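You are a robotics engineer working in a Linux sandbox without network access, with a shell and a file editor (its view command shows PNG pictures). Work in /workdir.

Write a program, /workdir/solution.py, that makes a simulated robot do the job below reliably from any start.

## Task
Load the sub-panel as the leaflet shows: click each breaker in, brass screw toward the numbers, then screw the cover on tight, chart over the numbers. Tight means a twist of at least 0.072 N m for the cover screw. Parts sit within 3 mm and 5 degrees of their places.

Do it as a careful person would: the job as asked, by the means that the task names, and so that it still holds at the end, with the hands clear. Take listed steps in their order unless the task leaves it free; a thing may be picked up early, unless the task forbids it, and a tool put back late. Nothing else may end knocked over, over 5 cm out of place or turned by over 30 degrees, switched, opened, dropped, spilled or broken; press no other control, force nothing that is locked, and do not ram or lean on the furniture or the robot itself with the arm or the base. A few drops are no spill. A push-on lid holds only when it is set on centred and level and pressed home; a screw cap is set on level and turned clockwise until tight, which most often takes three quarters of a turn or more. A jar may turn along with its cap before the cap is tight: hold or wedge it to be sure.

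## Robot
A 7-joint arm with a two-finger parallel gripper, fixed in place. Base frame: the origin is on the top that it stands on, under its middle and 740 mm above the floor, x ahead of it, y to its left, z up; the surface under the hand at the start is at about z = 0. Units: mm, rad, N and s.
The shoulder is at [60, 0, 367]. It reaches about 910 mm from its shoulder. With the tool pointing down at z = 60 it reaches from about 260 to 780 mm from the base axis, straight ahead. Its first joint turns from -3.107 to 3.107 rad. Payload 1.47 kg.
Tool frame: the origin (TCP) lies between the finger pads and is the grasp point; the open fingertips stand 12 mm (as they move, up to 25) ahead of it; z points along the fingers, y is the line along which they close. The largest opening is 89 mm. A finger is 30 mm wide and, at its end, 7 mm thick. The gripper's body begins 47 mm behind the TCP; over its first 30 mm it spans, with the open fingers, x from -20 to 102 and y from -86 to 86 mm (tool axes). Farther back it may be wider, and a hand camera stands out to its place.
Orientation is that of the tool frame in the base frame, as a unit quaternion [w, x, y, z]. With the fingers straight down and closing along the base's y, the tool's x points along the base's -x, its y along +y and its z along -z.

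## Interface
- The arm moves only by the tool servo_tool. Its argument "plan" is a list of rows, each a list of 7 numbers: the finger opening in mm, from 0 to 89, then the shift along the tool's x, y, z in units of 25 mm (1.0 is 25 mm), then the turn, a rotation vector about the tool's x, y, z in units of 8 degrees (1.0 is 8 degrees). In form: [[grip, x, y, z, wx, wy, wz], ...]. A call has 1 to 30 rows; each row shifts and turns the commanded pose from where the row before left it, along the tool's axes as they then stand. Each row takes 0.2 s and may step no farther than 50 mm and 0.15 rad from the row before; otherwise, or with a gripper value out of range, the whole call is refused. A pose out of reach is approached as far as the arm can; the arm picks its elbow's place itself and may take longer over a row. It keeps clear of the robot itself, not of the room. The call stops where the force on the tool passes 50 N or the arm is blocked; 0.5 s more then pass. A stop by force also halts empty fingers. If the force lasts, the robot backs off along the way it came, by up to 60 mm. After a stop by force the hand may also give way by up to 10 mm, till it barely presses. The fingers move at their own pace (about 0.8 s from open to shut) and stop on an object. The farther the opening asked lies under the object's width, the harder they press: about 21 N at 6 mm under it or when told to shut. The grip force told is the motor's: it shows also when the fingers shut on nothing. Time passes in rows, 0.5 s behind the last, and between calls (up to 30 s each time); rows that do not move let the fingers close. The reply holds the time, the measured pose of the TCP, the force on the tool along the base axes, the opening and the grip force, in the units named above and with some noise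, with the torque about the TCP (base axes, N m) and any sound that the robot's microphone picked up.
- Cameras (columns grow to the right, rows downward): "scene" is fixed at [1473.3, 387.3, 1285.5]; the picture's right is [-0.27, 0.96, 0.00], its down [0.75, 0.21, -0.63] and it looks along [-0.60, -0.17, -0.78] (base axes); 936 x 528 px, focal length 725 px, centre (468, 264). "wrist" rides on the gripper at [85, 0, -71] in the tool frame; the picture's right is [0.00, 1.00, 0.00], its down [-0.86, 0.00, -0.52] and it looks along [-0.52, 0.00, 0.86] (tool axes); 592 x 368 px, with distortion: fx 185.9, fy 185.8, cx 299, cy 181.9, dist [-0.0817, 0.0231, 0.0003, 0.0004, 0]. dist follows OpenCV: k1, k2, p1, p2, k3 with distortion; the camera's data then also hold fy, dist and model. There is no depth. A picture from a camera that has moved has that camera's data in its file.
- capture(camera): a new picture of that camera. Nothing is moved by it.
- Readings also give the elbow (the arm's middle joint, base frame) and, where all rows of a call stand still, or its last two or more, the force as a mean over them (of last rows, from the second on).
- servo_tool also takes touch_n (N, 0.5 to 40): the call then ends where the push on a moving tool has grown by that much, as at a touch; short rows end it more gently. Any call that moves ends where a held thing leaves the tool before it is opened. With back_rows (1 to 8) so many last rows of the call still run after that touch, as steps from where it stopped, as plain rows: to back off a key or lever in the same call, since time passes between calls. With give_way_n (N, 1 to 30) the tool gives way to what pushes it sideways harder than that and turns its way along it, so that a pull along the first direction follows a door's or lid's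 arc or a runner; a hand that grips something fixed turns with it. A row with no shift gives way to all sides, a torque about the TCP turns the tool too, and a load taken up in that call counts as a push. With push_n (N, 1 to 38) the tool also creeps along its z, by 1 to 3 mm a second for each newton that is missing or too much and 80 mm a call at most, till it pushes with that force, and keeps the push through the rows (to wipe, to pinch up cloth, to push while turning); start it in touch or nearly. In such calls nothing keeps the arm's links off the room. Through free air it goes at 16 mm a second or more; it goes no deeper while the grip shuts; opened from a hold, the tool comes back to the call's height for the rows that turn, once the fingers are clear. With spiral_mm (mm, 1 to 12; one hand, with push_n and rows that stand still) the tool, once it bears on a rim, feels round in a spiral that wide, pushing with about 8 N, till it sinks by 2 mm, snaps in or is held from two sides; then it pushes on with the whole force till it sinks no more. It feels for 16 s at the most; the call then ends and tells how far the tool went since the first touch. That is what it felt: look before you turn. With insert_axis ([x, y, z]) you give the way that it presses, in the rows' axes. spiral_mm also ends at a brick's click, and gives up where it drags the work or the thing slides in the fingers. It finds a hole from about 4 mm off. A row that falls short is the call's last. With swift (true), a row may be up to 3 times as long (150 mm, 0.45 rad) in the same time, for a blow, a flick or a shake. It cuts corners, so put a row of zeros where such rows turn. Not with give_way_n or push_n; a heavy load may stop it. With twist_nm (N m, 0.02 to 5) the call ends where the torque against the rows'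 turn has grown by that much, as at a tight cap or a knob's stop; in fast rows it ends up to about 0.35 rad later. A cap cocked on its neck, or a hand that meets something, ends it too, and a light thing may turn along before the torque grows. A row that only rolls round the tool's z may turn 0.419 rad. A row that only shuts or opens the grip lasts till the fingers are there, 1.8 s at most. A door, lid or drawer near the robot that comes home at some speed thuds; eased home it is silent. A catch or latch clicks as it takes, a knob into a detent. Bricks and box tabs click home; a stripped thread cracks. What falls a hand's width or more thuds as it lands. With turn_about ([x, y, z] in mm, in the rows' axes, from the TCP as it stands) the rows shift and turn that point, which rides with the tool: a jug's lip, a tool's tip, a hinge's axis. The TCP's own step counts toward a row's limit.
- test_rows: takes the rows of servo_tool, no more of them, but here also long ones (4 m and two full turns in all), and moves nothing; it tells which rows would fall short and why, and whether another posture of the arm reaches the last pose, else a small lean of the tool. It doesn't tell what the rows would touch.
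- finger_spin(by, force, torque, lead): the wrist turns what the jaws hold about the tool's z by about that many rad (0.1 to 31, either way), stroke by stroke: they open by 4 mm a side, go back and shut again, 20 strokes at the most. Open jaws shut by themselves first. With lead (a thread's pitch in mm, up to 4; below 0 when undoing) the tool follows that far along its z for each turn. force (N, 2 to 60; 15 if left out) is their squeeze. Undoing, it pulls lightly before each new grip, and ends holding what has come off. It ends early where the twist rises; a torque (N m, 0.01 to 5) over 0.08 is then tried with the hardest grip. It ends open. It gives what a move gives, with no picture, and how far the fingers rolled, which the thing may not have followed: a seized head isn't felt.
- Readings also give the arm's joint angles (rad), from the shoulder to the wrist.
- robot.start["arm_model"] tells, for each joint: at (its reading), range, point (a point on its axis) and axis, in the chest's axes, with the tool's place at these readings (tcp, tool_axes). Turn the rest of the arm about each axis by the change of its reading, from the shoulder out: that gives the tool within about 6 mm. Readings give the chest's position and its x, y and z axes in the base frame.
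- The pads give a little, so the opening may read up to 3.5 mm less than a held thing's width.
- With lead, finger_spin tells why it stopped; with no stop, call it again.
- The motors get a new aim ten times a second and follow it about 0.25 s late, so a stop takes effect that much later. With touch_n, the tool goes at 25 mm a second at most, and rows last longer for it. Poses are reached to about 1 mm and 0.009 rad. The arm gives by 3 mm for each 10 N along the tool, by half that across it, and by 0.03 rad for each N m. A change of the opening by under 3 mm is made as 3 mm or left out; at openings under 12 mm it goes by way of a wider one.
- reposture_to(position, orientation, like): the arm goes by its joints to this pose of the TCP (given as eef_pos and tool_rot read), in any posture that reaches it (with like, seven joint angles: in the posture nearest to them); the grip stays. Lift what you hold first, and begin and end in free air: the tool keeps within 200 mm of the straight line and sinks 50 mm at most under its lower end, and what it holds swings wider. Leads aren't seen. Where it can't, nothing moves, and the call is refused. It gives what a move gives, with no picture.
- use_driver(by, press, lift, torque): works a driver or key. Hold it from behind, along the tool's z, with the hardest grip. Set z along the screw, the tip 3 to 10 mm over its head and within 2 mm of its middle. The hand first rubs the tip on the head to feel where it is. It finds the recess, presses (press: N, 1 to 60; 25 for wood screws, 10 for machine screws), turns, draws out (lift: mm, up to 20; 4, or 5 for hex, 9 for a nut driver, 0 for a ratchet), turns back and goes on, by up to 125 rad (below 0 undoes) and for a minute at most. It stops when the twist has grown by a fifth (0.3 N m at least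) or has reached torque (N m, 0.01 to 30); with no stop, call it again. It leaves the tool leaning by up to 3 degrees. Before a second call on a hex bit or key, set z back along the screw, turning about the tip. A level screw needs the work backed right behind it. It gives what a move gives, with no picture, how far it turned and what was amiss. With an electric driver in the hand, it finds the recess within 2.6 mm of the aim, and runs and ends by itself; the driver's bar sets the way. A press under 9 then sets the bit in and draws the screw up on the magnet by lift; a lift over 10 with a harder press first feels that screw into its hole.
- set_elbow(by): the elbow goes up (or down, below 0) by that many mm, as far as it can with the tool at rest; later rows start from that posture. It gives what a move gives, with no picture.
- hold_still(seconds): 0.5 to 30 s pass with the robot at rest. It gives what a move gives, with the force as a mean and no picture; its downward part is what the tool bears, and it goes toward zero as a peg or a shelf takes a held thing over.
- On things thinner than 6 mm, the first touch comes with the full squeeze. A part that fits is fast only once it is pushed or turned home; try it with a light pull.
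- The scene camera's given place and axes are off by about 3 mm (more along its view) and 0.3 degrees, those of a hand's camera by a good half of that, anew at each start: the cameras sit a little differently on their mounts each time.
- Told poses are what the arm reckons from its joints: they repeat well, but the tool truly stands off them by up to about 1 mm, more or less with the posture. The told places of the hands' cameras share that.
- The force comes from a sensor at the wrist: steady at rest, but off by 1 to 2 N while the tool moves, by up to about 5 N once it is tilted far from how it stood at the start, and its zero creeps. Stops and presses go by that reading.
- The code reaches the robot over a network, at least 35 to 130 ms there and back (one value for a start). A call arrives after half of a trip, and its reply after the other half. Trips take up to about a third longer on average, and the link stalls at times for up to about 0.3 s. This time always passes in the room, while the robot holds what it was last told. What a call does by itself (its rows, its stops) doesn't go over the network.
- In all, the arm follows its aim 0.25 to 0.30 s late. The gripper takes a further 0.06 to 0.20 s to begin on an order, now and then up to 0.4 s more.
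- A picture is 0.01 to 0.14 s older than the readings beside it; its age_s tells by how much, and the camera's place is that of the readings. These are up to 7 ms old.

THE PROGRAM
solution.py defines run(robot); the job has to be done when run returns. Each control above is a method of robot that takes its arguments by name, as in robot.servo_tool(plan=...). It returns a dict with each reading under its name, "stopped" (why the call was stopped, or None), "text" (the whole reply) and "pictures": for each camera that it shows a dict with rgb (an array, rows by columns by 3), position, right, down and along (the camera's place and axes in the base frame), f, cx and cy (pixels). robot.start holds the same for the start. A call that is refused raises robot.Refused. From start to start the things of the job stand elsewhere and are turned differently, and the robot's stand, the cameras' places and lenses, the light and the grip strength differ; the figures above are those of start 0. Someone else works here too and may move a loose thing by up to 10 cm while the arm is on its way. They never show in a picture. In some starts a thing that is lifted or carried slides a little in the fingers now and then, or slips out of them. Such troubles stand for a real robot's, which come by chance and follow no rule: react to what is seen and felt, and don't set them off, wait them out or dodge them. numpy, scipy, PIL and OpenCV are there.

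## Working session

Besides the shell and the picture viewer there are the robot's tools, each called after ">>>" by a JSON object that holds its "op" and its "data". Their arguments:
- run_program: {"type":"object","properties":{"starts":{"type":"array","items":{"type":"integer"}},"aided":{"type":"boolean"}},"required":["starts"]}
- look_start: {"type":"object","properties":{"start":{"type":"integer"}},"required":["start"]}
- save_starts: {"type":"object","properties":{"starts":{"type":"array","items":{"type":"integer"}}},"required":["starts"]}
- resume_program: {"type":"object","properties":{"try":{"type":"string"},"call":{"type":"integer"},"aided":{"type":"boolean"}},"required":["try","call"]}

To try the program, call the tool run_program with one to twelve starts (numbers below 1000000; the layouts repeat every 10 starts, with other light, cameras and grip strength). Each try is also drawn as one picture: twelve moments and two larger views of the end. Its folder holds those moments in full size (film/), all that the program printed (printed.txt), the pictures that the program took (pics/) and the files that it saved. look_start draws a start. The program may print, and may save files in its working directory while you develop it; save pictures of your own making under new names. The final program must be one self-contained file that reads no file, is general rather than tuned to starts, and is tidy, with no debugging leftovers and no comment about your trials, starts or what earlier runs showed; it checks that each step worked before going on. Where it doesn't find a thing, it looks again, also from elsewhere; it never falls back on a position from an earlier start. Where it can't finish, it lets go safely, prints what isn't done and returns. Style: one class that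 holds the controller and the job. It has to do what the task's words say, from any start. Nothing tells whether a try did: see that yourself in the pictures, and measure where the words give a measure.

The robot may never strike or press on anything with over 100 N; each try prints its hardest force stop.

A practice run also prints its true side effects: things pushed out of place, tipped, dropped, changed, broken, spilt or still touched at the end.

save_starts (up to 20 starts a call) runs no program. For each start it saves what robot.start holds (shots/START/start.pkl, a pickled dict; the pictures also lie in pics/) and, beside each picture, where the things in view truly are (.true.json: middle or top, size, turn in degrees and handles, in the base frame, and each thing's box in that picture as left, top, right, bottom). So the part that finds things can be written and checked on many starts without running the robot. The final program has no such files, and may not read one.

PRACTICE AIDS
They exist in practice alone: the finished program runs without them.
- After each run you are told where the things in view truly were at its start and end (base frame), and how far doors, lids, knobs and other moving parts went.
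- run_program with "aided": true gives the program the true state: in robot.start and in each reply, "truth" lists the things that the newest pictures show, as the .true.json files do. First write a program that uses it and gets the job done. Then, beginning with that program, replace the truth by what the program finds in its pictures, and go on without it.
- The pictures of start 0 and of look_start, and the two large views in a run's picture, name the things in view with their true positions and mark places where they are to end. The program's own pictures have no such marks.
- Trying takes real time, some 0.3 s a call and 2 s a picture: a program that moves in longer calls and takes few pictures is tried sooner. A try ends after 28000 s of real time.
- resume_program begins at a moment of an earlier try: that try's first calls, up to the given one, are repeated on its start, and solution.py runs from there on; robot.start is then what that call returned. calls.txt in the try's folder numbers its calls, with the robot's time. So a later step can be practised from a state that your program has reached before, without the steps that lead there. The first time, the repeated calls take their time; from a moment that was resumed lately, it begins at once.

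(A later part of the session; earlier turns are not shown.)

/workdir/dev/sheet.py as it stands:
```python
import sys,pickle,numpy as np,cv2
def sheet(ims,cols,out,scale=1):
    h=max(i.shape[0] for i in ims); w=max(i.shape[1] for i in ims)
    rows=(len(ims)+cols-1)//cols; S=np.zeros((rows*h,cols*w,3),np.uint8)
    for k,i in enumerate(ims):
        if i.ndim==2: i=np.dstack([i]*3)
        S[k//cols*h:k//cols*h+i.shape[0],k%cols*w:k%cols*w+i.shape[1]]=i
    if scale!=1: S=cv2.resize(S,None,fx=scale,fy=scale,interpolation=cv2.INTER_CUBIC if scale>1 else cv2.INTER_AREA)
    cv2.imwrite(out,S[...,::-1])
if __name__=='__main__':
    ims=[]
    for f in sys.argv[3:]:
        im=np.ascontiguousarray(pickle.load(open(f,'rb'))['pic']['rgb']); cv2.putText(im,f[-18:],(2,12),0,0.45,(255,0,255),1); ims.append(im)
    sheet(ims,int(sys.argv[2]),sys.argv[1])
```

>>> {"op": "run_program", "data": {"starts": [100,101,102,103,104,105,106,107,108,109], "aided": false}}

```text
start 100: the program ran to its end; ended at 2032 s after 1119 calls; force stops 0; side effects: none; picture: runs/048_start100/film.png
truly, at the start (base frame, mm): grey sub-panel middle [605.0, 89.0, 33.0], turned 45.0 degrees; sub-panel cover middle [741.0, 437.0, 29.0], turned 119.0 degrees; twenty amp breaker middle [294.0, -316.0, 12.0], turned -46.0 degrees; ground fault breaker middle [362.0, -12.0, 12.0], turned 56.0 degrees; ground fault breaker middle [339.0, 141.0, 12.0], turned 40.0 degrees; fifteen amp breaker middle [460.0, 206.0, 12.0], turned 157.0 degrees; twenty amp breaker middle [530.0, -163.0, 12.0], turned 58.0 degrees; fifteen amp breaker middle [357.0, -209.0, 12.0], turned -41.0 degrees; ground fault breaker middle [185.0, -74.0, 37.0], turned -30.0 degrees; fifteen amp breaker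 middle [268.0, 62.0, 12.0], turned 53.0 degrees; twenty amp breaker middle [463.0, -264.0, 12.0], turned 166.0 degrees; fifteen amp breaker middle [343.0, -111.0, 37.0], turned 43.0 degrees; cover screw middle [436.0, -345.0, 4.0], turned -75.0 degrees; cover screw middle [408.0, 82.0, 4.0], turned 0.0 degrees; cross screwdriver middle [727.0, -30.0, 15.0], turned 51.0 degrees
truly, at the end (base frame, mm): grey sub-panel middle [605.0, 89.0, 33.0], turned 45.0 degrees; sub-panel cover middle [605.0, 88.0, 79.0], turned 45.0 degrees; twenty amp breaker middle [668.0, 151.0, 53.0], turned 45.0 degrees; ground fault breaker middle [560.0, 44.0, 53.0], turned 45.0 degrees; ground fault breaker middle [632.0, 115.0, 53.0], turned 45.0 degrees; fifteen amp breaker middle [614.0, 97.0, 53.0], turned 45.0 degrees; twenty amp breaker middle [596.0, 80.0, 53.0], turned 45.0 degrees; fifteen amp breaker middle [650.0, 133.0, 53.0], turned 45.0 degrees; ground fault breaker middle [542.0, 26.0, 53.0], turned 45.0 degrees; fifteen amp breaker middle [686.0, 169.0, 53.0], turned 45.0 degrees; twenty amp breaker middle [524.0, 8.0, 53.0], turned 45.0 degrees; fifteen amp breaker middle [578.0, 62.0, 53.0], turned 45.0 degrees; cover screw middle [670.0, 23.0, 63.0], turned -145.0 degrees
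The sub-panel is loaded and its cover is screwed on tight.

start 101: the program ran to its end; ended at 1749 s after 1012 calls; force stops 0; side effects: none; picture: runs/048_start101/film.png
truly, at the start (base frame, mm): grey sub-panel middle [576.0, 122.0, 33.0], turned 45.0 degrees; sub-panel cover middle [741.0, 464.0, 29.0], turned 154.0 degrees; twenty amp breaker middle [301.0, -309.0, 12.0], turned 114.0 degrees; ground fault breaker middle [335.0, 136.0, 12.0], turned -14.0 degrees; ground fault breaker middle [459.0, -141.0, 12.0], turned -6.0 degrees; fifteen amp breaker middle [295.0, 29.0, 12.0], turned -134.0 degrees; twenty amp breaker middle [294.0, -142.0, 12.0], turned -121.0 degrees; fifteen amp breaker middle [501.0, -211.0, 12.0], turned -21.0 degrees; ground fault breaker middle [379.0, -45.0, 12.0], turned 98.0 degrees; fifteen amp breaker middle [407.0, 221.0, 12.0], turned -42.0 degrees; twenty amp breaker middle [434.0, -279.0, 12.0], turned 157.0 degrees; fifteen amp breaker middle [207.0, -191.0, 12.0], turned -160.0 degrees; cross screwdriver middle [661.0, -36.0, 15.0], turned 42.0 degrees
truly, at the end (base frame, mm): grey sub-panel middle [576.0, 122.0, 33.0], turned 45.0 degrees; sub-panel cover middle [575.0, 122.0, 79.0], turned 45.0 degrees; twenty amp breaker middle [495.0, 41.0, 53.0], turned 45.0 degrees; ground fault breaker middle [603.0, 149.0, 53.0], turned 45.0 degrees; ground fault breaker middle [531.0, 77.0, 53.0], turned 45.0 degrees; fifteen amp breaker middle [549.0, 95.0, 53.0], turned 45.0 degrees; twenty amp breaker middle [567.0, 113.0, 53.0], turned 45.0 degrees; fifteen amp breaker middle [621.0, 167.0, 53.0], turned 45.0 degrees; ground fault breaker middle [513.0, 59.0, 53.0], turned 45.0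 degrees; fifteen amp breaker middle [657.0, 203.0, 53.0], turned 45.0 degrees; twenty amp breaker middle [639.0, 185.0, 53.0], turned 45.0 degrees; fifteen amp breaker middle [585.0, 131.0, 53.0], turned 45.0 degrees; cover screw middle [641.0, 57.0, 63.0], turned -155.0 degrees
The sub-panel is loaded and its cover is screwed on tight.

start 102: the program ran to its end; ended at 2175 s after 1275 calls; force stops 0; side effects: none; picture: runs/048_start102/film.png
truly, at the start (base frame, mm): grey sub-panel middle [534.0, -184.0, 33.0], turned 95.0 degrees; sub-panel cover middle [895.0, -140.0, 26.0], turned -66.0 degrees; twenty amp breaker middle [4.0, -406.0, 12.0], turned 94.0 degrees; ground fault breaker middle [131.0, -453.0, 12.0], turned -86.0 degrees; ground fault breaker middle [331.0, -164.0, 12.0], turned -37.0 degrees; fifteen amp breaker middle [201.0, -140.0, 37.0], turned 0.0 degrees; twenty amp breaker middle [196.0, -43.0, 12.0], turned 3.0 degrees; fifteen amp breaker middle [217.0, -337.0, 12.0], turned 175.0 degrees; ground fault breaker middle [211.0, -234.0, 12.0], turned 178.0 degrees; fifteen amp breaker middle [331.0, -282.0, 12.0], turned 125.0 degrees; twenty amp breaker middle [108.0, -328.0, 37.0], turned 91.0 degrees; fifteen amp breaker middle [295.0, -401.0, 12.0], turned 2.0 degrees; cover screw middle [76.0, -205.0, 4.0], turned -54.0 degrees; cover screw middle [29.0, -321.0, 4.0], turned 131.0 degrees; cross screwdriver middle [473.0, -404.0, 15.0], turned 7.0 degrees
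truly, at the end (base frame, mm): grey sub-panel middle [534.0, -184.0, 33.0], turned 95.0 degrees; sub-panel cover middle [535.0, -183.0, 79.0], turned 95.0 degrees; twenty amp breaker middle [536.0, -196.0, 53.0], turned 95.0 degrees; ground fault breaker middle [540.0, -247.0, 53.0], turned 95.0 degrees; ground fault breaker middle [531.0, -146.0, 53.0], turned 95.0 degrees; fifteen amp breaker middle [538.0, -222.0, 53.0], turned 95.0 degrees; twenty amp breaker middle [527.0, -95.0, 53.0], turned 95.0 degrees; fifteen amp breaker middle [529.0, -120.0, 53.0], turned 95.0 degrees; ground fault breaker middle [542.0, -272.0, 53.0], turned 95.0 degrees; fifteen amp breaker middle [524.0, -70.0, 53.0], turned 95.0 degrees; twenty amp breaker middle [545.0, -298.0, 53.0], turned 95.0 degrees; fifteen amp breaker middle [533.0, -171.0, 53.0], turned 95.0 degrees; cover screw middle [626.0, -176.0, 63.0], turned -6.0 degrees; cross screwdriver middle [471.0, -405.0, 15.0], turned 6.0 degrees
The sub-panel is loaded and its cover is screwed on tight.

start 103: the program ran to its end; ended at 1822 s after 1017 calls; force stops 0; side effects: none; picture: runs/048_start103/film.png
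truly, at the start (base frame, mm): grey sub-panel middle [605.0, 18.0, 33.0], turned 45.0 degrees; sub-panel cover middle [812.0, 270.0, 29.0], turned -58.0 degrees; twenty amp breaker middle [510.0, -275.0, 12.0], turned -71.0 degrees; ground fault breaker middle [326.0, -431.0, 12.0], turned -120.0 degrees; ground fault breaker middle [354.0, -70.0, 12.0], turned -60.0 degrees; fifteen amp breaker middle [216.0, -258.0, 37.0], turned 130.0 degrees; twenty amp breaker middle [440.0, 138.0, 12.0], turned 77.0 degrees; fifteen amp breaker middle [289.0, -316.0, 12.0], turned -51.0 degrees; ground fault breaker middle [444.0, -151.0, 12.0], turned -24.0 degrees; fifteen amp breaker middle [339.0, 62.0, 12.0], turned 105.0 degrees; twenty amp breaker middle [450.0, -382.0, 12.0], turned -84.0 degrees; fifteen amp breaker middle [326.0, -214.0, 12.0], turned -38.0 degrees; cover screw middle [360.0, -275.0, 4.0], turned 46.0 degrees; cover screw middle [397.0, 5.0, 4.0], turned -72.0 degrees; cross screwdriver middle [753.0, -54.0, 15.0], turned 41.0 degrees; leaflet middle [319.0, 293.0, 133.0], turned 46.0 degrees
truly, at the end (base frame, mm): grey sub-panel middle [605.0, 18.0, 33.0], turned 45.0 degrees; sub-panel cover middle [606.0, 18.0, 79.0], turned 45.0 degrees; twenty amp breaker middle [524.0, -63.0, 53.0], turned 45.0 degrees; ground fault breaker middle [542.0, -45.0, 53.0], turned 45.0 degrees; ground fault breaker middle [560.0, -27.0, 53.0], turned 45.0 degrees; fifteen amp breaker middle [578.0, -9.0, 53.0], turned 45.0 degrees; twenty amp breaker middle [668.0, 81.0, 53.0], turned 45.0 degrees; fifteen amp breaker middle [650.0, 63.0, 53.0], turned 45.0 degrees; ground fault breaker middle [632.0, 45.0, 53.0], turned 45.0 degrees; fifteen amp breaker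 middle [614.0, 27.0, 53.0], turned 45.0 degrees; twenty amp breaker middle [596.0, 9.0, 53.0], turned 45.0 degrees; fifteen amp breaker middle [686.0, 99.0, 53.0], turned 45.0 degrees; cover screw middle [670.0, -47.0, 63.0], turned -153.0 degrees
The sub-panel is loaded and its cover is screwed on tight.

start 104: the program ran to its end; ended at 2521 s after 1490 calls; force stops 0; side effects: none; picture: runs/048_start104/film.png
truly, at the start (base frame, mm): grey sub-panel middle [573.0, 119.0, 33.0], turned 44.0 degrees; sub-panel cover middle [756.0, 476.0, 29.0], turned 44.0 degrees; twenty amp breaker middle [357.0, -172.0, 12.0], turned -21.0 degrees; ground fault breaker middle [260.0, 35.0, 12.0], turned -55.0 degrees; ground fault breaker middle [213.0, -181.0, 12.0], turned 135.0 degrees; fifteen amp breaker middle [545.0, -181.0, 12.0], turned 171.0 degrees; twenty amp breaker middle [465.0, -92.0, 12.0], turned -134.0 degrees; fifteen amp breaker middle [437.0, -143.0, 37.0], turned 43.0 degrees; ground fault breaker middle [472.0, 278.0, 12.0], turned 179.0 degrees; fifteen amp breaker middle [380.0, -20.0, 12.0], turned -93.0 degrees; twenty amp breaker middle [256.0, -293.0, 12.0], turned 67.0 degrees; fifteen amp breaker middle [295.0, -83.0, 12.0], turned -115.0 degrees; cover screw middle [320.0, -161.0, 4.0], turned 163.0 degrees; cover screw middle [323.0, 156.0, 4.0], turned -24.0 degrees; cross screwdriver middle [699.0, 13.0, 15.0], turned 55.0 degrees; leaflet middle [347.0, 430.0, 133.0], turned 50.0 degrees
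truly, at the end (base frame, mm): grey sub-panel middle [574.0, 119.0, 33.0], turned 44.0 degrees; sub-panel cover middle [574.0, 119.0, 79.0], turned 43.0 degrees; twenty amp breaker middle [638.0, 181.0, 53.0], turned 43.0 degrees; ground fault breaker middle [528.0, 75.0, 53.0], turned 44.0 degrees; ground fault breaker middle [510.0, 58.0, 53.0], turned 44.0 degrees; fifteen amp breaker middle [546.0, 93.0, 53.0], turned 44.0 degrees; twenty amp breaker middle [565.0, 110.0, 53.0], turned 44.0 degrees; fifteen amp breaker middle [620.0, 163.0, 53.0], turned 43.0 degrees; ground fault breaker middle [602.0, 146.0, 53.0], turned 43.0 degrees; fifteen amp breaker middle [657.0, 198.0, 53.0], turned 43.0 degrees; twenty amp breaker middle [491.0, 40.0, 53.0], turned 44.0 degrees; fifteen amp breaker middle [583.0, 128.0, 53.0], turned 43.0 degrees; cover screw middle [637.0, 53.0, 63.0], turned -131.0 degrees
The sub-panel is loaded and its cover is screwed on tight.

start 105: the program ran to its end; ended at 2009 s after 1098 calls; force stops 0; side effects: none; picture: runs/048_start105/film.png
truly, at the start (base frame, mm): grey sub-panel middle [605.0, 18.0, 33.0], turned 45.0 degrees; sub-panel cover middle [749.0, 326.0, 29.0], turned -46.0 degrees; twenty amp breaker middle [352.0, -429.0, 12.0], turned -29.0 degrees; ground fault breaker middle [348.0, -80.0, 12.0], turned 35.0 degrees; ground fault breaker middle [523.0, -220.0, 12.0], turned -58.0 degrees; fifteen amp breaker middle [365.0, 57.0, 12.0], turned -159.0 degrees; twenty amp breaker middle [473.0, -348.0, 12.0], turned -48.0 degrees; fifteen amp breaker middle [281.0, -356.0, 12.0], turned 49.0 degrees; ground fault breaker middle [564.0, 250.0, 12.0], turned 46.0 degrees; fifteen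 amp breaker middle [489.0, 187.0, 12.0], turned 54.0 degrees; twenty amp breaker middle [429.0, -272.0, 12.0], turned 132.0 degrees; fifteen amp breaker middle [349.0, -241.0, 12.0], turned 121.0 degrees; cover screw middle [180.0, -256.0, 4.0], turned -9.0 degrees; leaflet middle [318.0, 260.0, 133.0], turned 41.0 degrees
truly, at the end (base frame, mm): grey sub-panel middle [605.0, 18.0, 33.0], turned 45.0 degrees; sub-panel cover middle [606.0, 18.0, 79.0], turned 45.0 degrees; twenty amp breaker middle [596.0, 9.0, 53.0], turned 45.0 degrees; ground fault breaker middle [542.0, -45.0, 53.0], turned 45.0 degrees; ground fault breaker middle [632.0, 45.0, 53.0], turned 45.0 degrees; fifteen amp breaker middle [686.0, 99.0, 53.0], turned 45.0 degrees; twenty amp breaker middle [524.0, -63.0, 53.0], turned 45.0 degrees; fifteen amp breaker middle [578.0, -9.0, 53.0], turned 45.0 degrees; ground fault breaker middle [560.0, -27.0, 53.0], turned 45.0 degrees; fifteen amp breaker middle [614.0, 27.0, 53.0], turned 45.0 degrees; twenty amp breaker middle [668.0, 81.0, 53.0], turned 45.0 degrees; fifteen amp breaker middle [650.0, 63.0, 53.0], turned 45.0 degrees; cover screw middle [670.0, -47.0, 63.0], turned -172.0 degrees; cross screwdriver middle [682.0, -119.0, 15.0], turned 37.0 degrees
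The sub-panel is loaded and its cover is screwed on tight.

start 106: the program ran to its end; ended at 1814 s after 993 calls; force stops 0; side effects: none; picture: runs/048_start106/film.png
truly, at the start (base frame, mm): grey sub-panel middle [603.0, 31.0, 33.0], turned 43.0 degrees; sub-panel cover middle [792.0, 365.0, 29.0], turned 153.0 degrees; twenty amp breaker middle [512.0, -278.0, 12.0], turned 16.0 degrees; ground fault breaker middle [246.0, -252.0, 12.0], turned 144.0 degrees; ground fault breaker middle [477.0, -163.0, 37.0], turned 119.0 degrees; fifteen amp breaker middle [338.0, 26.0, 12.0], turned 94.0 degrees; twenty amp breaker middle [349.0, -464.0, 12.0], turned 53.0 degrees; fifteen amp breaker middle [417.0, -108.0, 12.0], turned 35.0 degrees; ground fault breaker middle [503.0, 195.0, 12.0], turned -75.0 degrees; fifteen amp breaker middle [217.0, -49.0, 12.0], turned -95.0 degrees; twenty amp breaker middle [444.0, -358.0, 12.0], turned -11.0 degrees; fifteen amp breaker middle [390.0, -231.0, 12.0], turned 121.0 degrees; cover screw middle [314.0, -174.0, 4.0], turned 130.0 degrees; leaflet middle [320.0, 269.0, 133.0], turned 41.0 degrees
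truly, at the end (base frame, mm): grey sub-panel middle [603.0, 31.0, 33.0], turned 43.0 degrees; sub-panel cover middle [602.0, 31.0, 79.0], turned 43.0 degrees; twenty amp breaker middle [668.0, 92.0, 53.0], turned 43.0 degrees; ground fault breaker middle [557.0, -12.0, 53.0], turned 43.0 degrees; ground fault breaker middle [538.0, -29.0, 53.0], turned 43.0 degrees; fifteen amp breaker middle [612.0, 40.0, 53.0], turned 43.0 degrees; twenty amp breaker middle [594.0, 23.0, 53.0], turned 43.0 degrees; fifteen amp breaker middle [649.0, 75.0, 53.0], turned 43.0 degrees; ground fault breaker middle [631.0, 57.0, 53.0], turned 43.0 degrees; fifteen amp breaker middle [687.0, 109.0, 53.0], turned 43.0 degrees; twenty amp breaker middle [519.0, -47.0, 53.0], turned 43.0 degrees; fifteen amp breaker middle [575.0, 5.0, 53.0], turned 43.0 degrees; cover screw middle [666.0, -36.0, 63.0], turned -150.0 degrees
The sub-panel is loaded and its cover is screwed on tight.

start 107: the program ran to its end; ended at 1874 s after 1046 calls; force stops 0; side effects: none; picture: runs/048_start107/film.png
truly, at the start (base frame, mm): grey sub-panel middle [600.0, 30.0, 33.0], turned 42.0 degrees; sub-panel cover middle [833.0, 232.0, 29.0], turned 131.0 degrees; twenty amp breaker middle [439.0, -351.0, 12.0], turned 99.0 degrees; ground fault breaker middle [294.0, -276.0, 37.0], turned 50.0 degrees; ground fault breaker middle [547.0, -203.0, 37.0], turned 52.0 degrees; fifteen amp breaker middle [442.0, -145.0, 12.0], turned 36.0 degrees; twenty amp breaker middle [279.0, 20.0, 12.0], turned 52.0 degrees; fifteen amp breaker middle [472.0, -249.0, 37.0], turned 43.0 degrees; ground fault breaker middle [531.0, 241.0, 12.0], turned -11.0 degrees; fifteen amp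 breaker middle [263.0, -323.0, 12.0], turned 52.0 degrees; twenty amp breaker middle [538.0, -301.0, 12.0], turned 13.0 degrees; fifteen amp breaker middle [346.0, -197.0, 12.0], turned -85.0 degrees; cover screw middle [413.0, 58.0, 4.0], turned -159.0 degrees; cover screw middle [333.0, -363.0, 4.0], turned -164.0 degrees; cross screwdriver middle [673.0, -111.0, 15.0], turned 42.0 degrees
truly, at the end (base frame, mm): grey sub-panel middle [601.0, 30.0, 33.0], turned 42.0 degrees; sub-panel cover middle [600.0, 30.0, 79.0], turned 42.0 degrees; twenty amp breaker middle [516.0, -47.0, 53.0], turned 42.0 degrees; ground fault breaker middle [554.0, -13.0, 53.0], turned 42.0 degrees; ground fault breaker middle [535.0, -30.0, 53.0], turned 42.0 degrees; fifteen amp breaker middle [686.0, 107.0, 53.0], turned 42.0 degrees; twenty amp breaker middle [667.0, 90.0, 53.0], turned 42.0 degrees; fifteen amp breaker middle [573.0, 4.0, 53.0], turned 42.0 degrees; ground fault breaker middle [629.0, 55.0, 53.0], turned 42.0 degrees; fifteen amp breaker middle [610.0, 38.0, 53.0], turned 42.0 degrees; twenty amp breaker middle [591.0, 21.0, 53.0], turned 42.0 degrees; fifteen amp breaker middle [648.0, 72.0, 53.0], turned 42.0 degrees; cover screw middle [663.0, -38.0, 63.0], turned -151.0 degrees; cross screwdriver middle [674.0, -109.0, 15.0], turned 42.0 degrees
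The sub-panel is loaded and its cover is screwed on tight.

start 108: the program ran to its end; ended at 1827 s after 999 calls; force stops 0; side effects: none; picture: runs/048_start108/film.png
truly, at the start (base frame, mm): grey sub-panel middle [614.0, 119.0, 33.0], turned -44.0 degrees; sub-panel cover middle [817.0, 369.0, 28.0], turned -69.0 degrees; twenty amp breaker middle [360.0, -431.0, 12.0], turned 105.0 degrees; ground fault breaker middle [576.0, -258.0, 12.0], turned -72.0 degrees; ground fault breaker middle [343.0, -240.0, 12.0], turned -86.0 degrees; fifteen amp breaker middle [292.0, -51.0, 37.0], turned 24.0 degrees; twenty amp breaker middle [447.0, -358.0, 12.0], turned 43.0 degrees; fifteen amp breaker middle [511.0, -253.0, 12.0], turned 107.0 degrees; ground fault breaker middle [248.0, -330.0, 12.0], turned -123.0 degrees; fifteen amp breaker middle [425.0, -138.0, 12.0], turned 16.0 degrees; twenty amp breaker middle [568.0, -82.0, 12.0], turned -42.0 degrees; fifteen amp breaker middle [474.0, 6.0, 12.0], turned 76.0 degrees; cover screw middle [345.0, 104.0, 4.0], turned -150.0 degrees; cover screw middle [532.0, -163.0, 3.0], turned 178.0 degrees; cross screwdriver middle [700.0, -100.0, 15.0], turned 41.0 degrees; leaflet middle [291.0, 239.0, 133.0], turned 49.0 degrees
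truly, at the end (base frame, mm): grey sub-panel middle [615.0, 119.0, 33.0], turned -44.0 degrees; sub-panel cover middle [614.0, 118.0, 79.0], turned -44.0 degrees; twenty amp breaker middle [606.0, 127.0, 53.0], turned -44.0 degrees; ground fault breaker middle [642.0, 92.0, 53.0], turned -44.0 degrees; ground fault breaker middle [551.0, 180.0, 53.0], turned -44.0 degrees; fifteen amp breaker middle [587.0, 145.0, 53.0], turned -44.0 degrees; twenty amp breaker middle [532.0, 198.0, 53.0], turned -44.0 degrees; fifteen amp breaker middle [660.0, 75.0, 53.0], turned -44.0 degrees; ground fault breaker middle [569.0, 163.0, 53.0], turned -44.0 degrees; fifteen amp breaker middle [697.0, 39.0, 53.0], turned -44.0 degrees; twenty amp breaker middle [679.0, 57.0, 53.0], turned -44.0 degrees; fifteen amp breaker middle [624.0, 110.0, 53.0], turned -44.0 degrees; cover screw middle [678.0, 185.0, 64.0], turned 39.0 degrees
The sub-panel is loaded and its cover is screwed on tight.

start 109: the program ran to its end; ended at 5010 s after 3457 calls; force stops 0; side effects: none; picture: runs/048_start109/film.png
truly, at the start (base frame, mm): grey sub-panel middle [534.0, 88.0, 33.0], turned 45.0 degrees; sub-panel cover middle [795.0, 377.0, 26.0], turned 123.0 degrees; twenty amp breaker middle [278.0, -340.0, 12.0], turned -122.0 degrees; ground fault breaker middle [128.0, -190.0, 12.0], turned -123.0 degrees; ground fault breaker middle [518.0, -191.0, 12.0], turned 81.0 degrees; fifteen amp breaker middle [305.0, -200.0, 12.0], turned -133.0 degrees; twenty amp breaker middle [298.0, -41.0, 12.0], turned -81.0 degrees; fifteen amp breaker middle [339.0, 128.0, 12.0], turned -48.0 degrees; ground fault breaker middle [195.0, 42.0, 12.0], turned -98.0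 degrees; fifteen amp breaker middle [452.0, 252.0, 12.0], turned 133.0 degrees; twenty amp breaker middle [431.0, -264.0, 12.0], turned 112.0 degrees; fifteen amp breaker middle [398.0, -104.0, 12.0], turned 147.0 degrees; cover screw middle [391.0, -201.0, 4.0], turned 32.0 degrees; leaflet middle [311.0, 388.0, 133.0], turned 42.0 degrees
truly, at the end (base frame, mm): grey sub-panel middle [534.0, 88.0, 33.0], turned 45.0 degrees; sub-panel cover middle [533.0, 88.0, 84.0], turned 45.0 degrees; twenty amp breaker middle [440.0, -6.0, 48.0], turned 45.0 degrees; ground fault breaker middle [491.0, 45.0, 58.0], turned 45.0 degrees; ground fault breaker middle [468.0, 22.0, 58.0], turned 45.0 degrees; fifteen amp breaker middle [508.0, 62.0, 54.0], turned 45.0 degrees; twenty amp breaker middle [597.0, 152.0, 53.0], turned 45.0 degrees; fifteen amp breaker middle [543.0, 97.0, 53.0], turned 45.0 degrees; ground fault breaker middle [561.0, 115.0, 53.0], turned 45.0 degrees; fifteen amp breaker middle [579.0, 133.0, 53.0], turned 45.0 degrees; twenty amp breaker middle [526.0, 80.0, 54.0], turned 45.0 degrees; fifteen amp breaker middle [615.0, 169.0, 53.0], turned 45.0 degrees
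Stopped, as the cover does not lie true. Not done: lay the cover on; make sure of the breakers; start the upper screw; start the lower screw; run down the upper screw; run down the lower screw; tighten the upper screw; tighten the lower screw; put the driver back; make sure of the breakers.
```

```bash
cd /workdir/runs/048_start109; ls; ls pics | wc -l; head -5 calls.txt | cut -c1-250; grep -n -i "pop\|thud\|left the tool\|snap\|clatter" calls.txt | cut -c1-200 | head -60
```

```text
calls.txt
film
film.png
pics
printed.txt
solution.py
876
1 1.2 s servo_tool
2 3.3 s reposture_to
3 5.5 s reposture_to
4 6.2 s servo_tool
5 7.3 s hold_still
```

View /workdir/runs/048_start109/film.png

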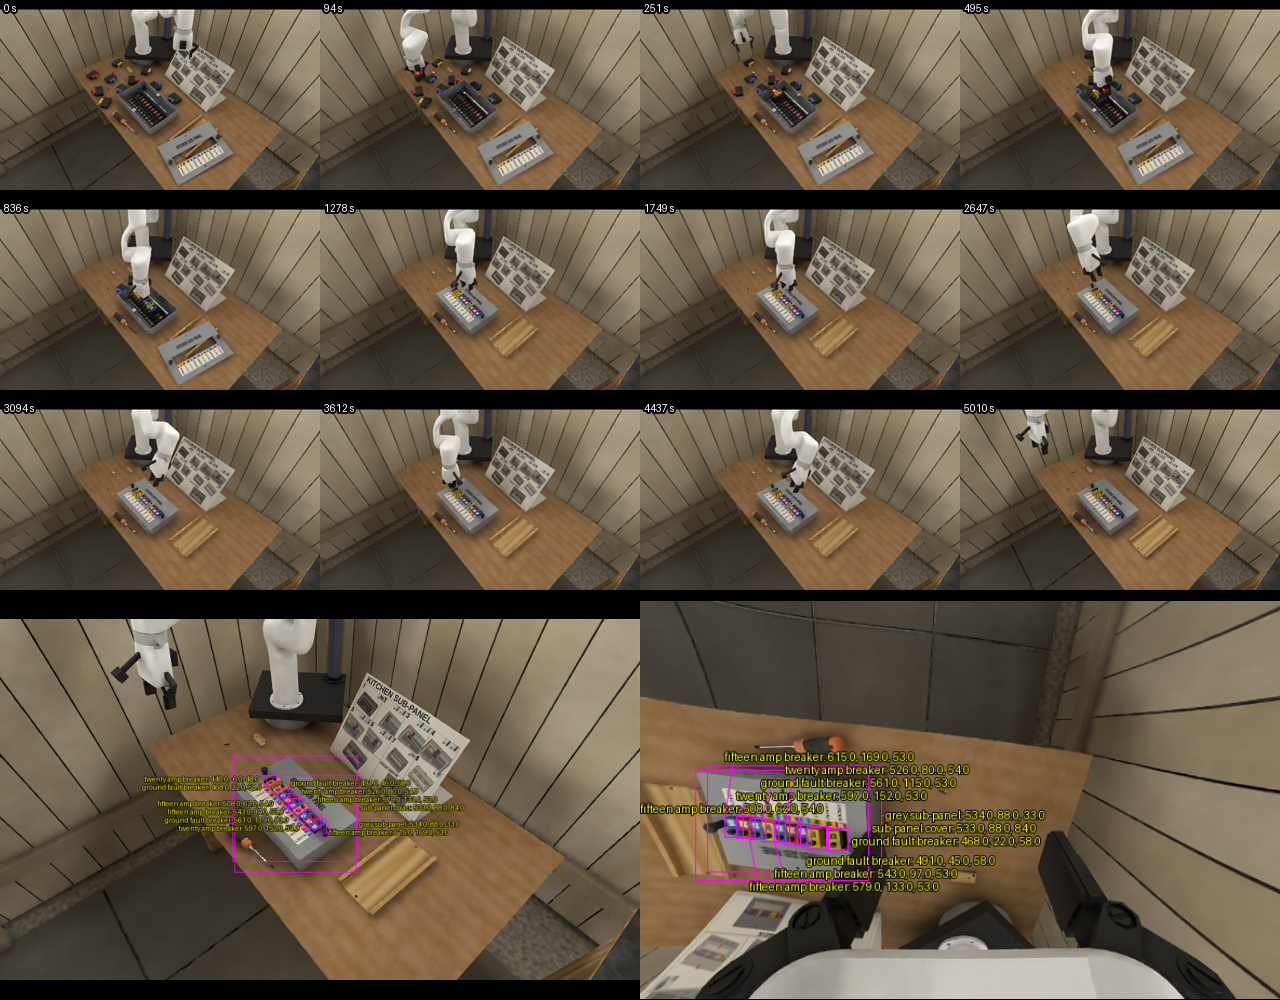

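```bash
cd /workdir/runs/048_start109; ls pics | head -6; grep capture calls.txt | awk '{printf "%s:%s ", $1,$2}' | cut -c1-1500; cat pics/$(ls pics | grep json | sed -n 40p) | head -c 600
```

```text
000_scene.json
000_scene.png
000_wrist.json
000_wrist.png
007_wrist.json
007_wrist.png
6:7.4 9:10.7 12:14.1 15:16.8 18:19.4 21:22.2 24:33.0 27:36.0 30:43.5 33:46.2 37:63.5 47:82.9 55:95.3 64:109.5 75:128.0 86:149.6 95:160.3 105:182.0 121:206.1 130:222.0 133:224.7 136:228.1 139:230.8 142:234.1 145:236.9 149:251.9 162:275.1 170:287.1 186:308.4 189:311.7 192:314.4 195:317.8 198:321.1 201:324.5 204:340.2 217:362.7 230:382.6 240:401.9 248:414.2 262:431.0 273:450.5 282:469.5 290:479.7 305:497.5 320:518.2 323:521.4 336:541.5 347:556.4 358:574.7 374:601.2 387:616.8 396:627.3 409:646.7 418:659.0 427:676.0 439:694.8 450:709.5 458:721.2 470:740.2 481:754.2 490:769.1 594:909.0 613:934.7 621:946.2 635:967.9 650:989.3 661:1008.2 669:1018.0 680:1037.6 688:1047.2 699:1065.6 714:1084.6 717:1089.3 732:1112.1 735:1116.7 738:1123.9 741:1128.4 758:1158.4 761:1163.5 774:1185.0 777:1190.1 789:1207.7 792:1212.8 804:1231.1 807:1235.5 822:1253.3 825:1257.6 840:1275.0 843:1279.3 855:1295.3 858:1299.7 870:1316.2 873:1320.7 885:1337.0 888:1342.2 901:1361.2 904:1365.5 917:1381.5 920:1385.9 932:1400.8 935:1405.2 948:1422.3 951:1426.7 963:1442.4 966:1446.8 979:1463.9 982:1468.3 993:1483.7 996:1488.9 1008:1507.4 1011:1511.8 1024:1529.7 1027:1534.1 1043:1556.3 1046:1559.7 1049:1563.0 1052:1566.3 1055:1569.6 1058:1572.3 1061:1577.9 1064:1582.9 1077:1602.7 1080:1607.1 1093:1626.9 1096:1631.9 1108:1650.5 1111:1655.0 1124:1676.6 1127:1681.8 1140:1702.1 1143:1707.3 1156:1725.7 1159:1729.4 1171:1745.0 1174:1749.5 1186:1768.6 1189:1774.3 1201:1791.3 1204:1796.0 1216:1813.8 1219:1819.0 1232:1837.5 1235
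{"position": [591.9, 53.0, 260.6], "right": [-0.5007, -0.8656, -0.001], "down": [-0.7412, 0.4282, 0.517], "along": [-0.4472, 0.2597, -0.856], "f": 185.9, "cx": 299.0, "cy": 181.9, "fy": 185.8, "dist": [-0.0817, 0.0231, 0.0003, 0.0004, 0], "model": "radial", "age_s": 0.024}
```

```bash
cd /workdir/dev; cat > pics.py <<'E'
import sys,cv2,numpy as np
from sheet import sheet
d=sys.argv[1]; ims=[]
for n in sys.argv[3:]:
    im=np.ascontiguousarray(cv2.imread(f'/workdir/runs/{d}/pics/{int(n)+1:03d}_wrist.png')[...,::-1]); cv2.putText(im,n,(2,12),0,0.45,(255,0,255),1); ims.append(im)
sheet(ims,int(sys.argv[2]),'/workdir/v/a.png',scale=min(2,1700/592/int(sys.argv[2])))
E
ls ../runs/048_start109/pics | grep png | sed -n 48,56p | tr '\n' ' '; ./py pics.py 048_start109 3 450 481 613 650 680 699; sed -n 478,600p ../runs/048_start109/calls.txt | awk '{printf "%s:%s:%s ", $1,$2,substr($4,1,3)}'
```

```text
1204_wrist.png 1207_wrist.png 1220_wrist.png 1223_wrist.png 1235_wrist.png 1239_wrist.png 1251_wrist.png 1254_wrist.png 1266_wrist.png 478:752.3:rep 479:753.1:ser 480:754.2:hol 481:754.2:cap 482:755.1:ser 483:756.0:rep 484:758.4:ser 485:759.1:ser 486:760.8:ser 487:762.3:ser 488:768.0:ser 489:769.1:hol 490:769.1:cap 491:770.0:ser 492:772.6:ser 493:773.4:ser 494:775.6:ser 495:777.2:ser 496:779.4:ser 497:780.8:ser 498:782.0:ser 499:783.5:ser 500:785.8:rep 501:787.2:ser 502:789.2:ser 503:790.0:ser 504:792.6:ser 505:794.2:ser 506:795.8:ser 507:797.4:ser 508:798.4:ser 509:799.3:rep 510:800.1:ser 511:802.1:ser 512:802.9:ser 513:803.7:ser 514:804.5:ser 515:805.2:ser 516:806.0:ser 517:809.0:ser 518:810.6:ser 519:812.2:ser 520:813.7:ser 521:814.7:ser 522:815.6:rep 523:816.4:ser 524:818.4:ser 525:819.2:ser 526:820.0:ser 527:820.9:ser 528:821.7:ser 529:822.5:ser 530:825.0:ser 531:826.6:ser 532:828.3:ser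 533:829.9:ser 534:830.9:ser 535:831.8:rep 536:832.6:ser 537:834.6:ser 538:835.4:ser 539:836.2:ser 540:837.0:ser 541:837.9:ser 542:838.6:ser 543:841.3:ser 544:842.8:ser 545:844.4:ser 546:846.0:ser 547:847.0:ser 548:847.9:rep 549:848.6:ser 550:850.7:ser 551:851.4:ser 552:852.3:ser 553:853.0:ser 554:853.8:ser 555:854.6:ser 556:857.0:ser 557:858.5:ser 558:860.1:ser 559:861.7:ser 560:862.7:ser 561:863.6:rep 562:864.4:ser 563:866.4:ser 564:867.1:ser 565:869.9:ser 566:871.5:ser 567:873.0:ser 568:874.6:ser 569:875.6:ser 570:876.5:rep 571:877.3:ser 572:879.3:ser 573:880.1:ser 574:882.8:ser 575:884.4:ser 576:886.0:ser 577:887.5:ser 578:888.5:ser 579:889.5:rep 580:890.2:ser 581:892.2:ser 582:893.0:ser 583:893.8:ser 584:894.6:ser 585:895.4:ser 586:896.2:ser 587:898.7:ser 588:900.3:ser 589:901.9:ser 590:903.5:ser 591:904.5:ser 592:907.9:rep 593:909.0:hol 594:909.0:cap 595:911.4:ser 596:912.2:ser 597:914.5:rep 598:916.8:rep 599:917.6:rep 600:918.9:ser [ WARN:0@0.008] global loadsave.cpp:275 findDecoder imread_('/workdir/runs/048_start109/pics/451_wrist.png'): can't open/read file: check file path/integrity
Traceback (most recent call last):
  File "/workdir/dev/pics.py", line 5, in <module>
    im=np.ascontiguousarray(cv2.imread(f'/workdir/runs/{d}/pics/{int(n)+1:03d}_wrist.png')[...,::-1]); cv2.putText(im,n,(2,12),0,0.45,(255,0,255),1); ims.append(im)
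                            ~~~~~~~~~~~~~~~~~~~~~~~~~~~~~~~~~~~~~~~~~~~~~~~~~~~~~~~~~~~~~~^^^^^^^^^^
TypeError: 'NoneType' object is not subscriptable
```

View /workdir/v/a.png

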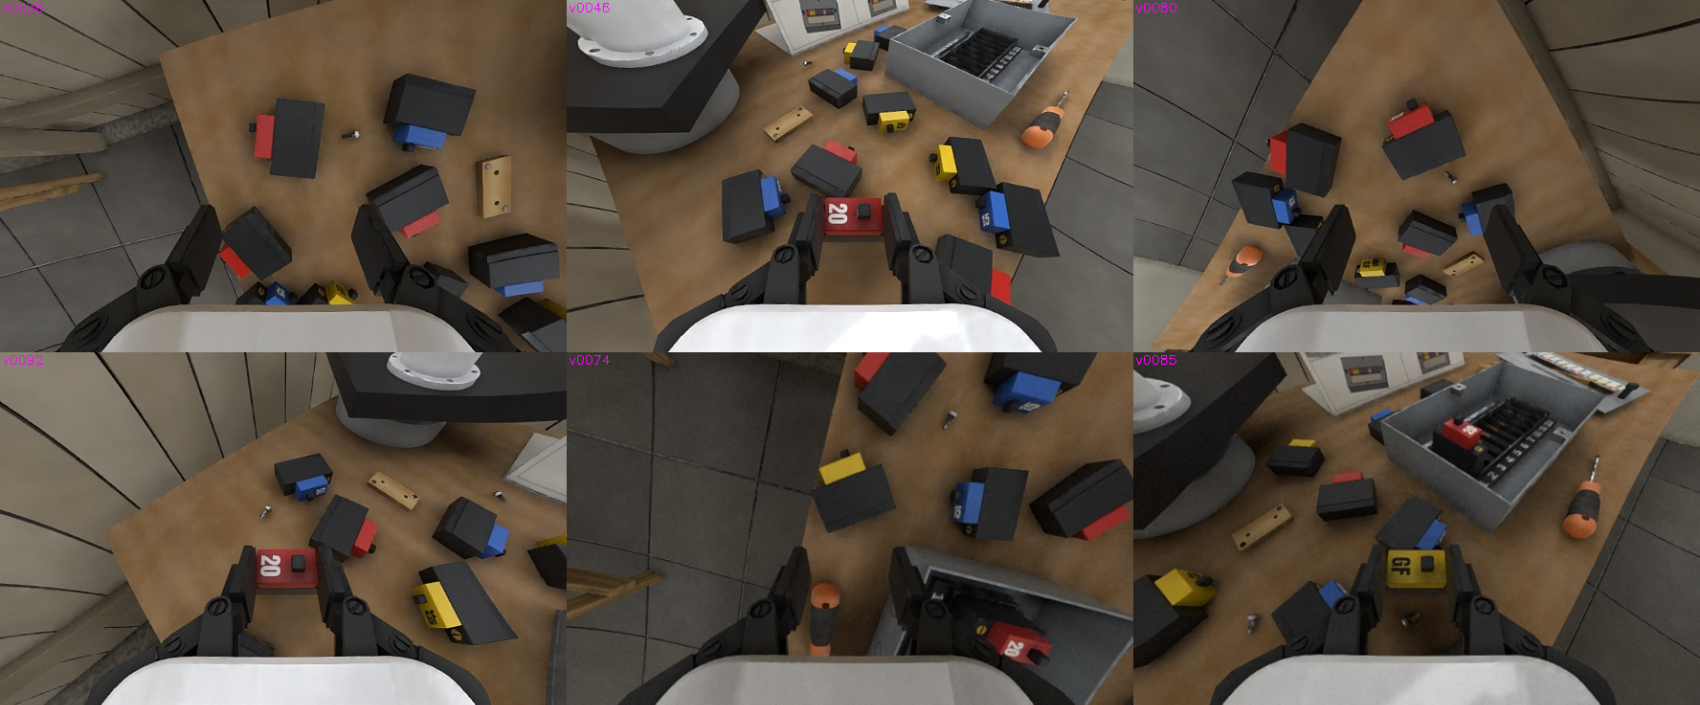

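```bash
cd /workdir/dev; cat > pics.py <<'E'
import sys,cv2,os,numpy as np
from sheet import sheet
d=f'/workdir/runs/{sys.argv[1]}'; ims=[]
caps=[int(l.split()[0]) for l in open(d+'/calls.txt') if 'capture' in l]
fs=sorted((f for f in os.listdir(d+'/pics') if f.endswith('wrist.png')),key=lambda f:int(f.split('_')[0]))[1:]
for n in sys.argv[3:]:
    k=caps.index(int(n)) if int(n)>0 else int(n)
    im=np.ascontiguousarray(cv2.imread(d+'/pics/'+fs[k])[...,::-1]); cv2.putText(im,n,(2,12),0,0.45,(255,0,255),1); ims.append(im)
sheet(ims,int(sys.argv[2]),'/workdir/v/a.png',scale=min(2,1700/592/int(sys.argv[2])))
E
./py pics.py 048_start109 3 450 490 621 680 699 714
```

```text
(no output)
```

View /workdir/v/a.png

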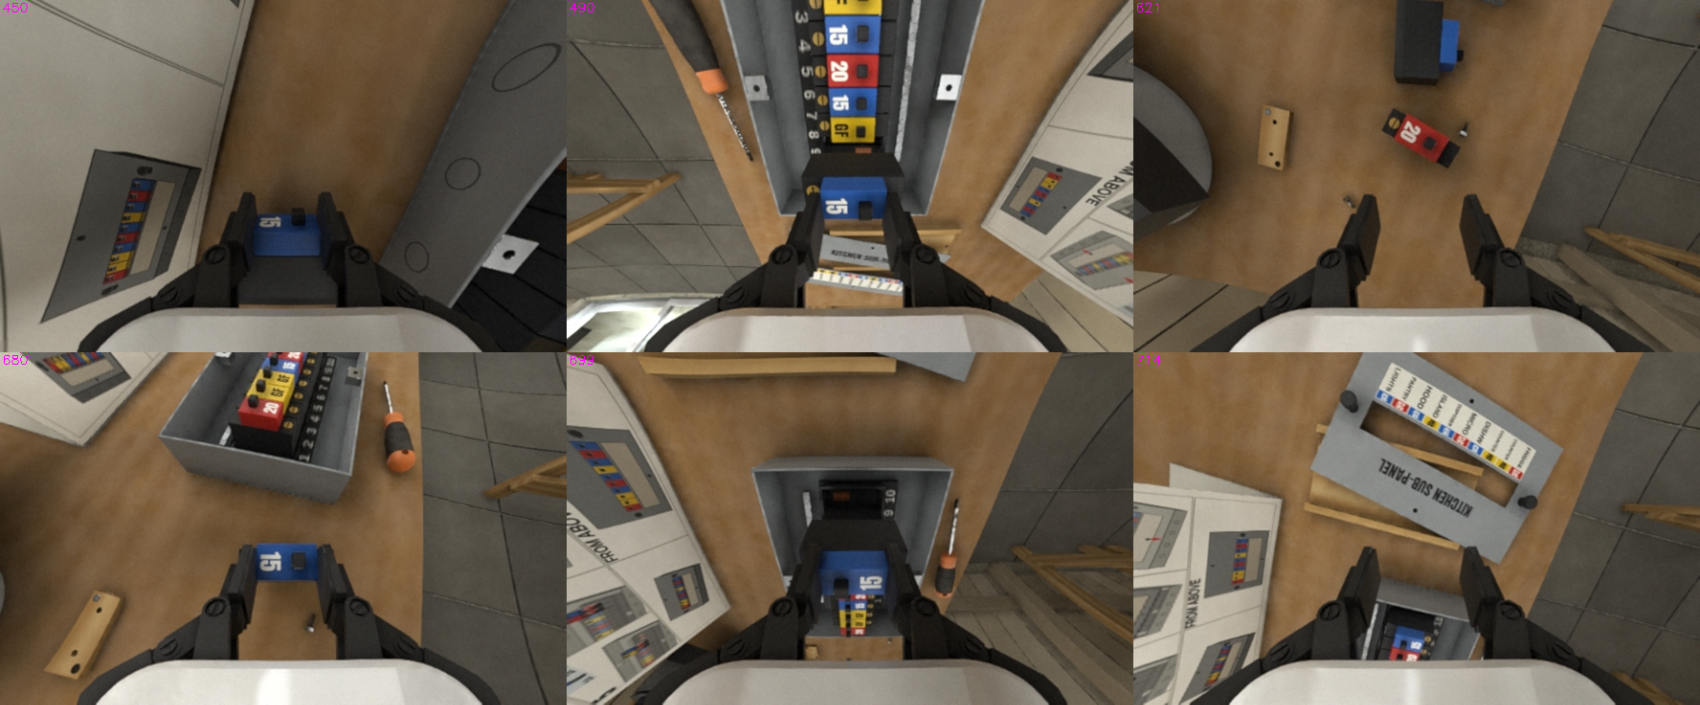

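```bash
cd /workdir/dev; ./py pics.py 048_start109 3 738 741 758 761 774 777 789 792 804 807 822 825; sed -n 741,790p ../runs/048_start109/calls.txt | awk '{printf "%s:%s:%s ", $1,$2,substr($4,1,3)}'
```

```text
741:1128.4:cap 742:1130.1:ser 743:1134.2:rep 744:1135.8:ser 745:1136.6:ser 746:1139.1:ser 747:1140.8:ser 748:1142.6:ser 749:1144.5:ser 750:1148.6:ser 751:1149.4:ser 752:1150.4:ser 753:1152.6:ser 754:1153.9:ser 755:1155.1:ser 756:1157.3:rep 757:1158.3:hol 758:1158.4:cap 759:1162.4:rep 760:1163.4:hol 761:1163.5:cap 762:1165.7:ser 763:1167.8:rep 764:1170.2:ser 765:1171.0:ser 766:1172.1:ser 767:1174.5:ser 768:1175.3:ser 769:1176.1:ser 770:1177.2:ser 771:1178.6:ser 772:1183.9:rep 773:1185.0:hol 774:1185.0:cap 775:1189.0:rep 776:1190.0:hol 777:1190.1:cap 778:1191.5:ser 779:1194.2:rep 780:1196.6:ser 781:1197.4:ser 782:1198.6:ser 783:1201.3:ser 784:1202.1:ser 785:1203.3:ser 786:1204.5:ser 787:1206.6:rep 788:1207.6:hol 789:1207.7:cap 790:1211.7:rep 
```

View /workdir/v/a.png

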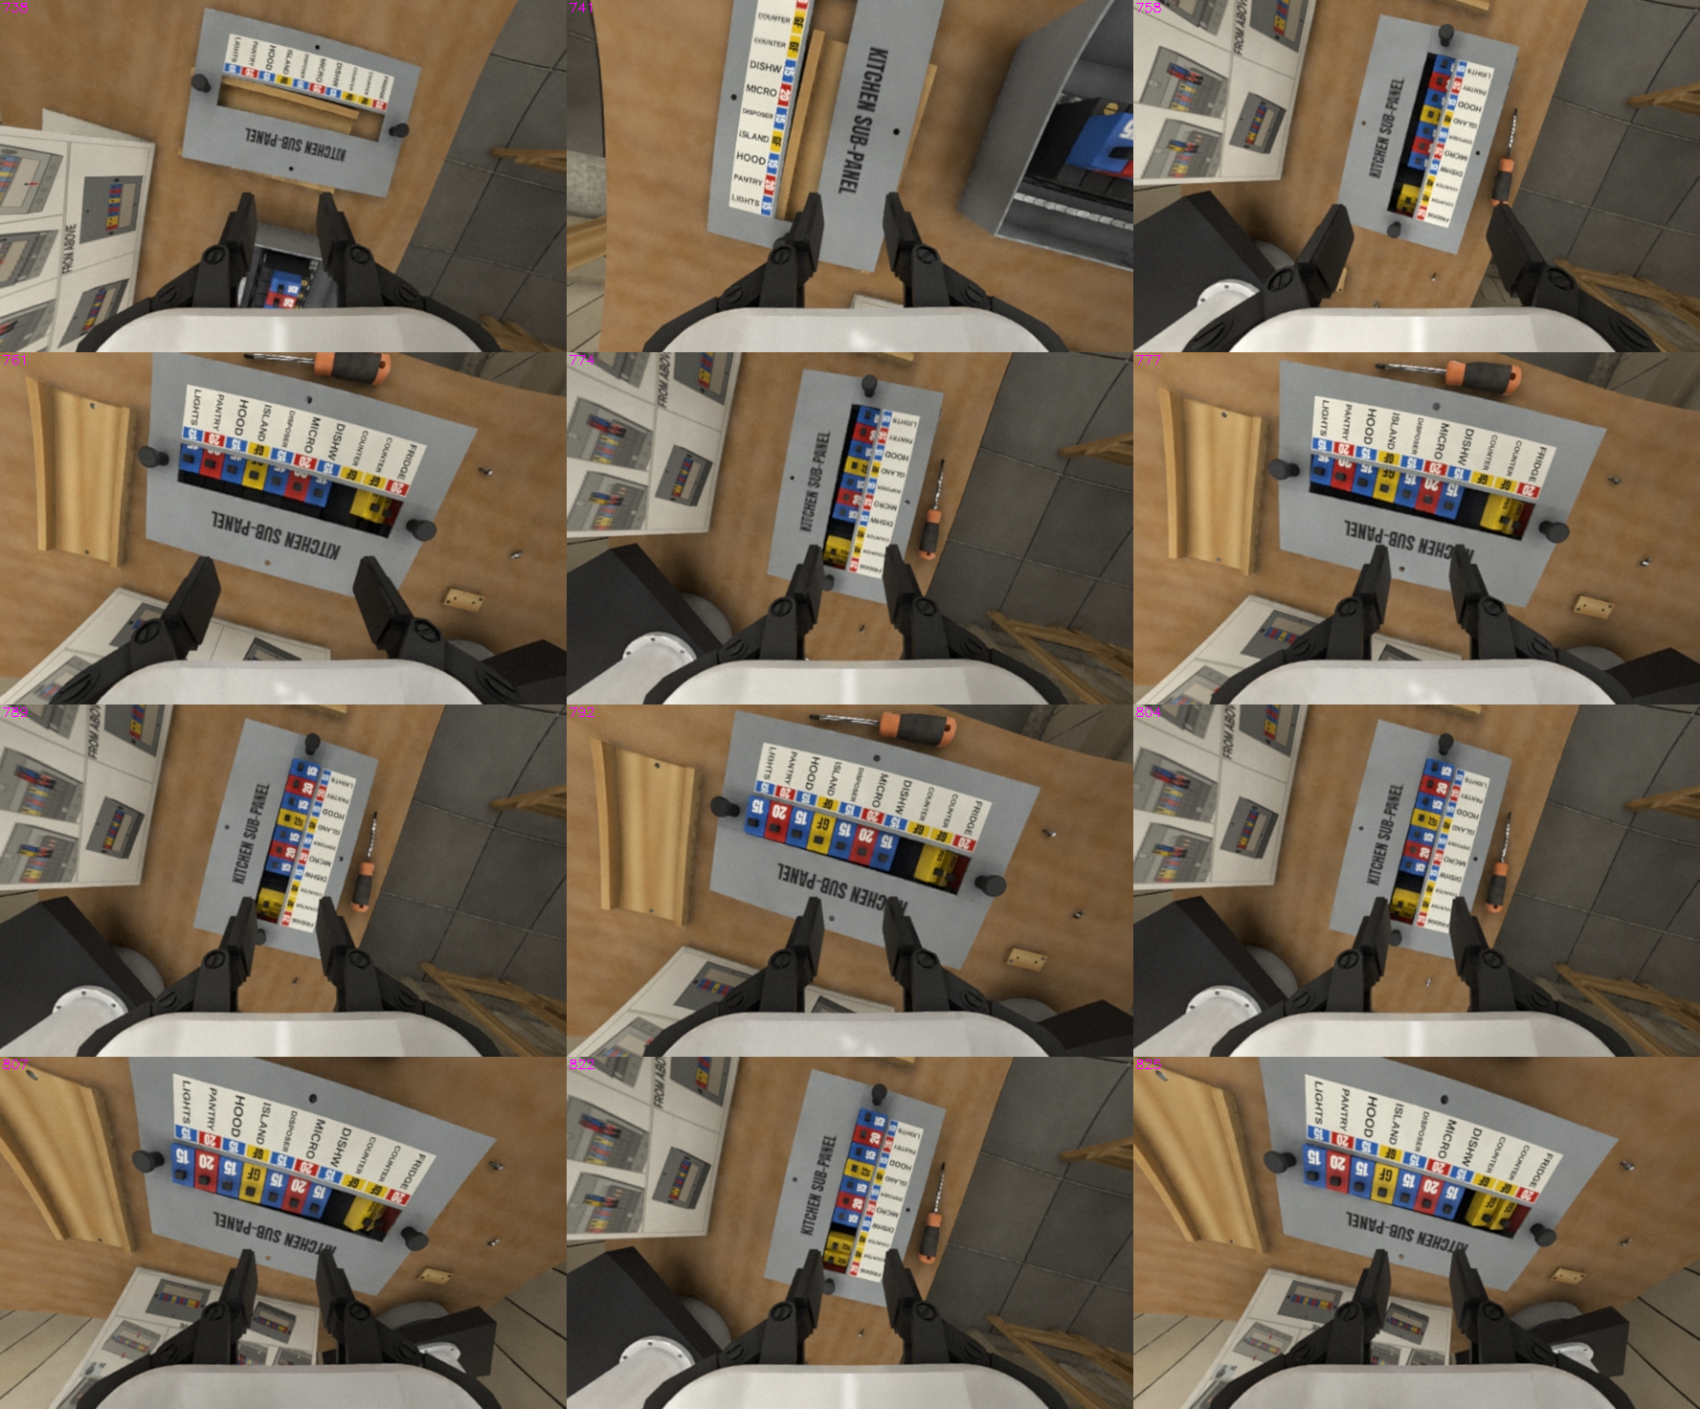

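```bash
cd /workdir; cat > solution.py <<'E'
def run(robot):
    s=robot.start
    print(s.get('text','')[:500].replace('\n',' | '))
    r=robot.capture(camera='scene')
    for t in r.get('truth') or []:
        if 'cover' in t['name'] or 'breaker' in t['name'] and t['centre'][0]<530: print(t['name'],t['centre'],t['yaw'],t['tilt'])
    robot.capture(camera='wrist')
E
```

```text
(no output)
```

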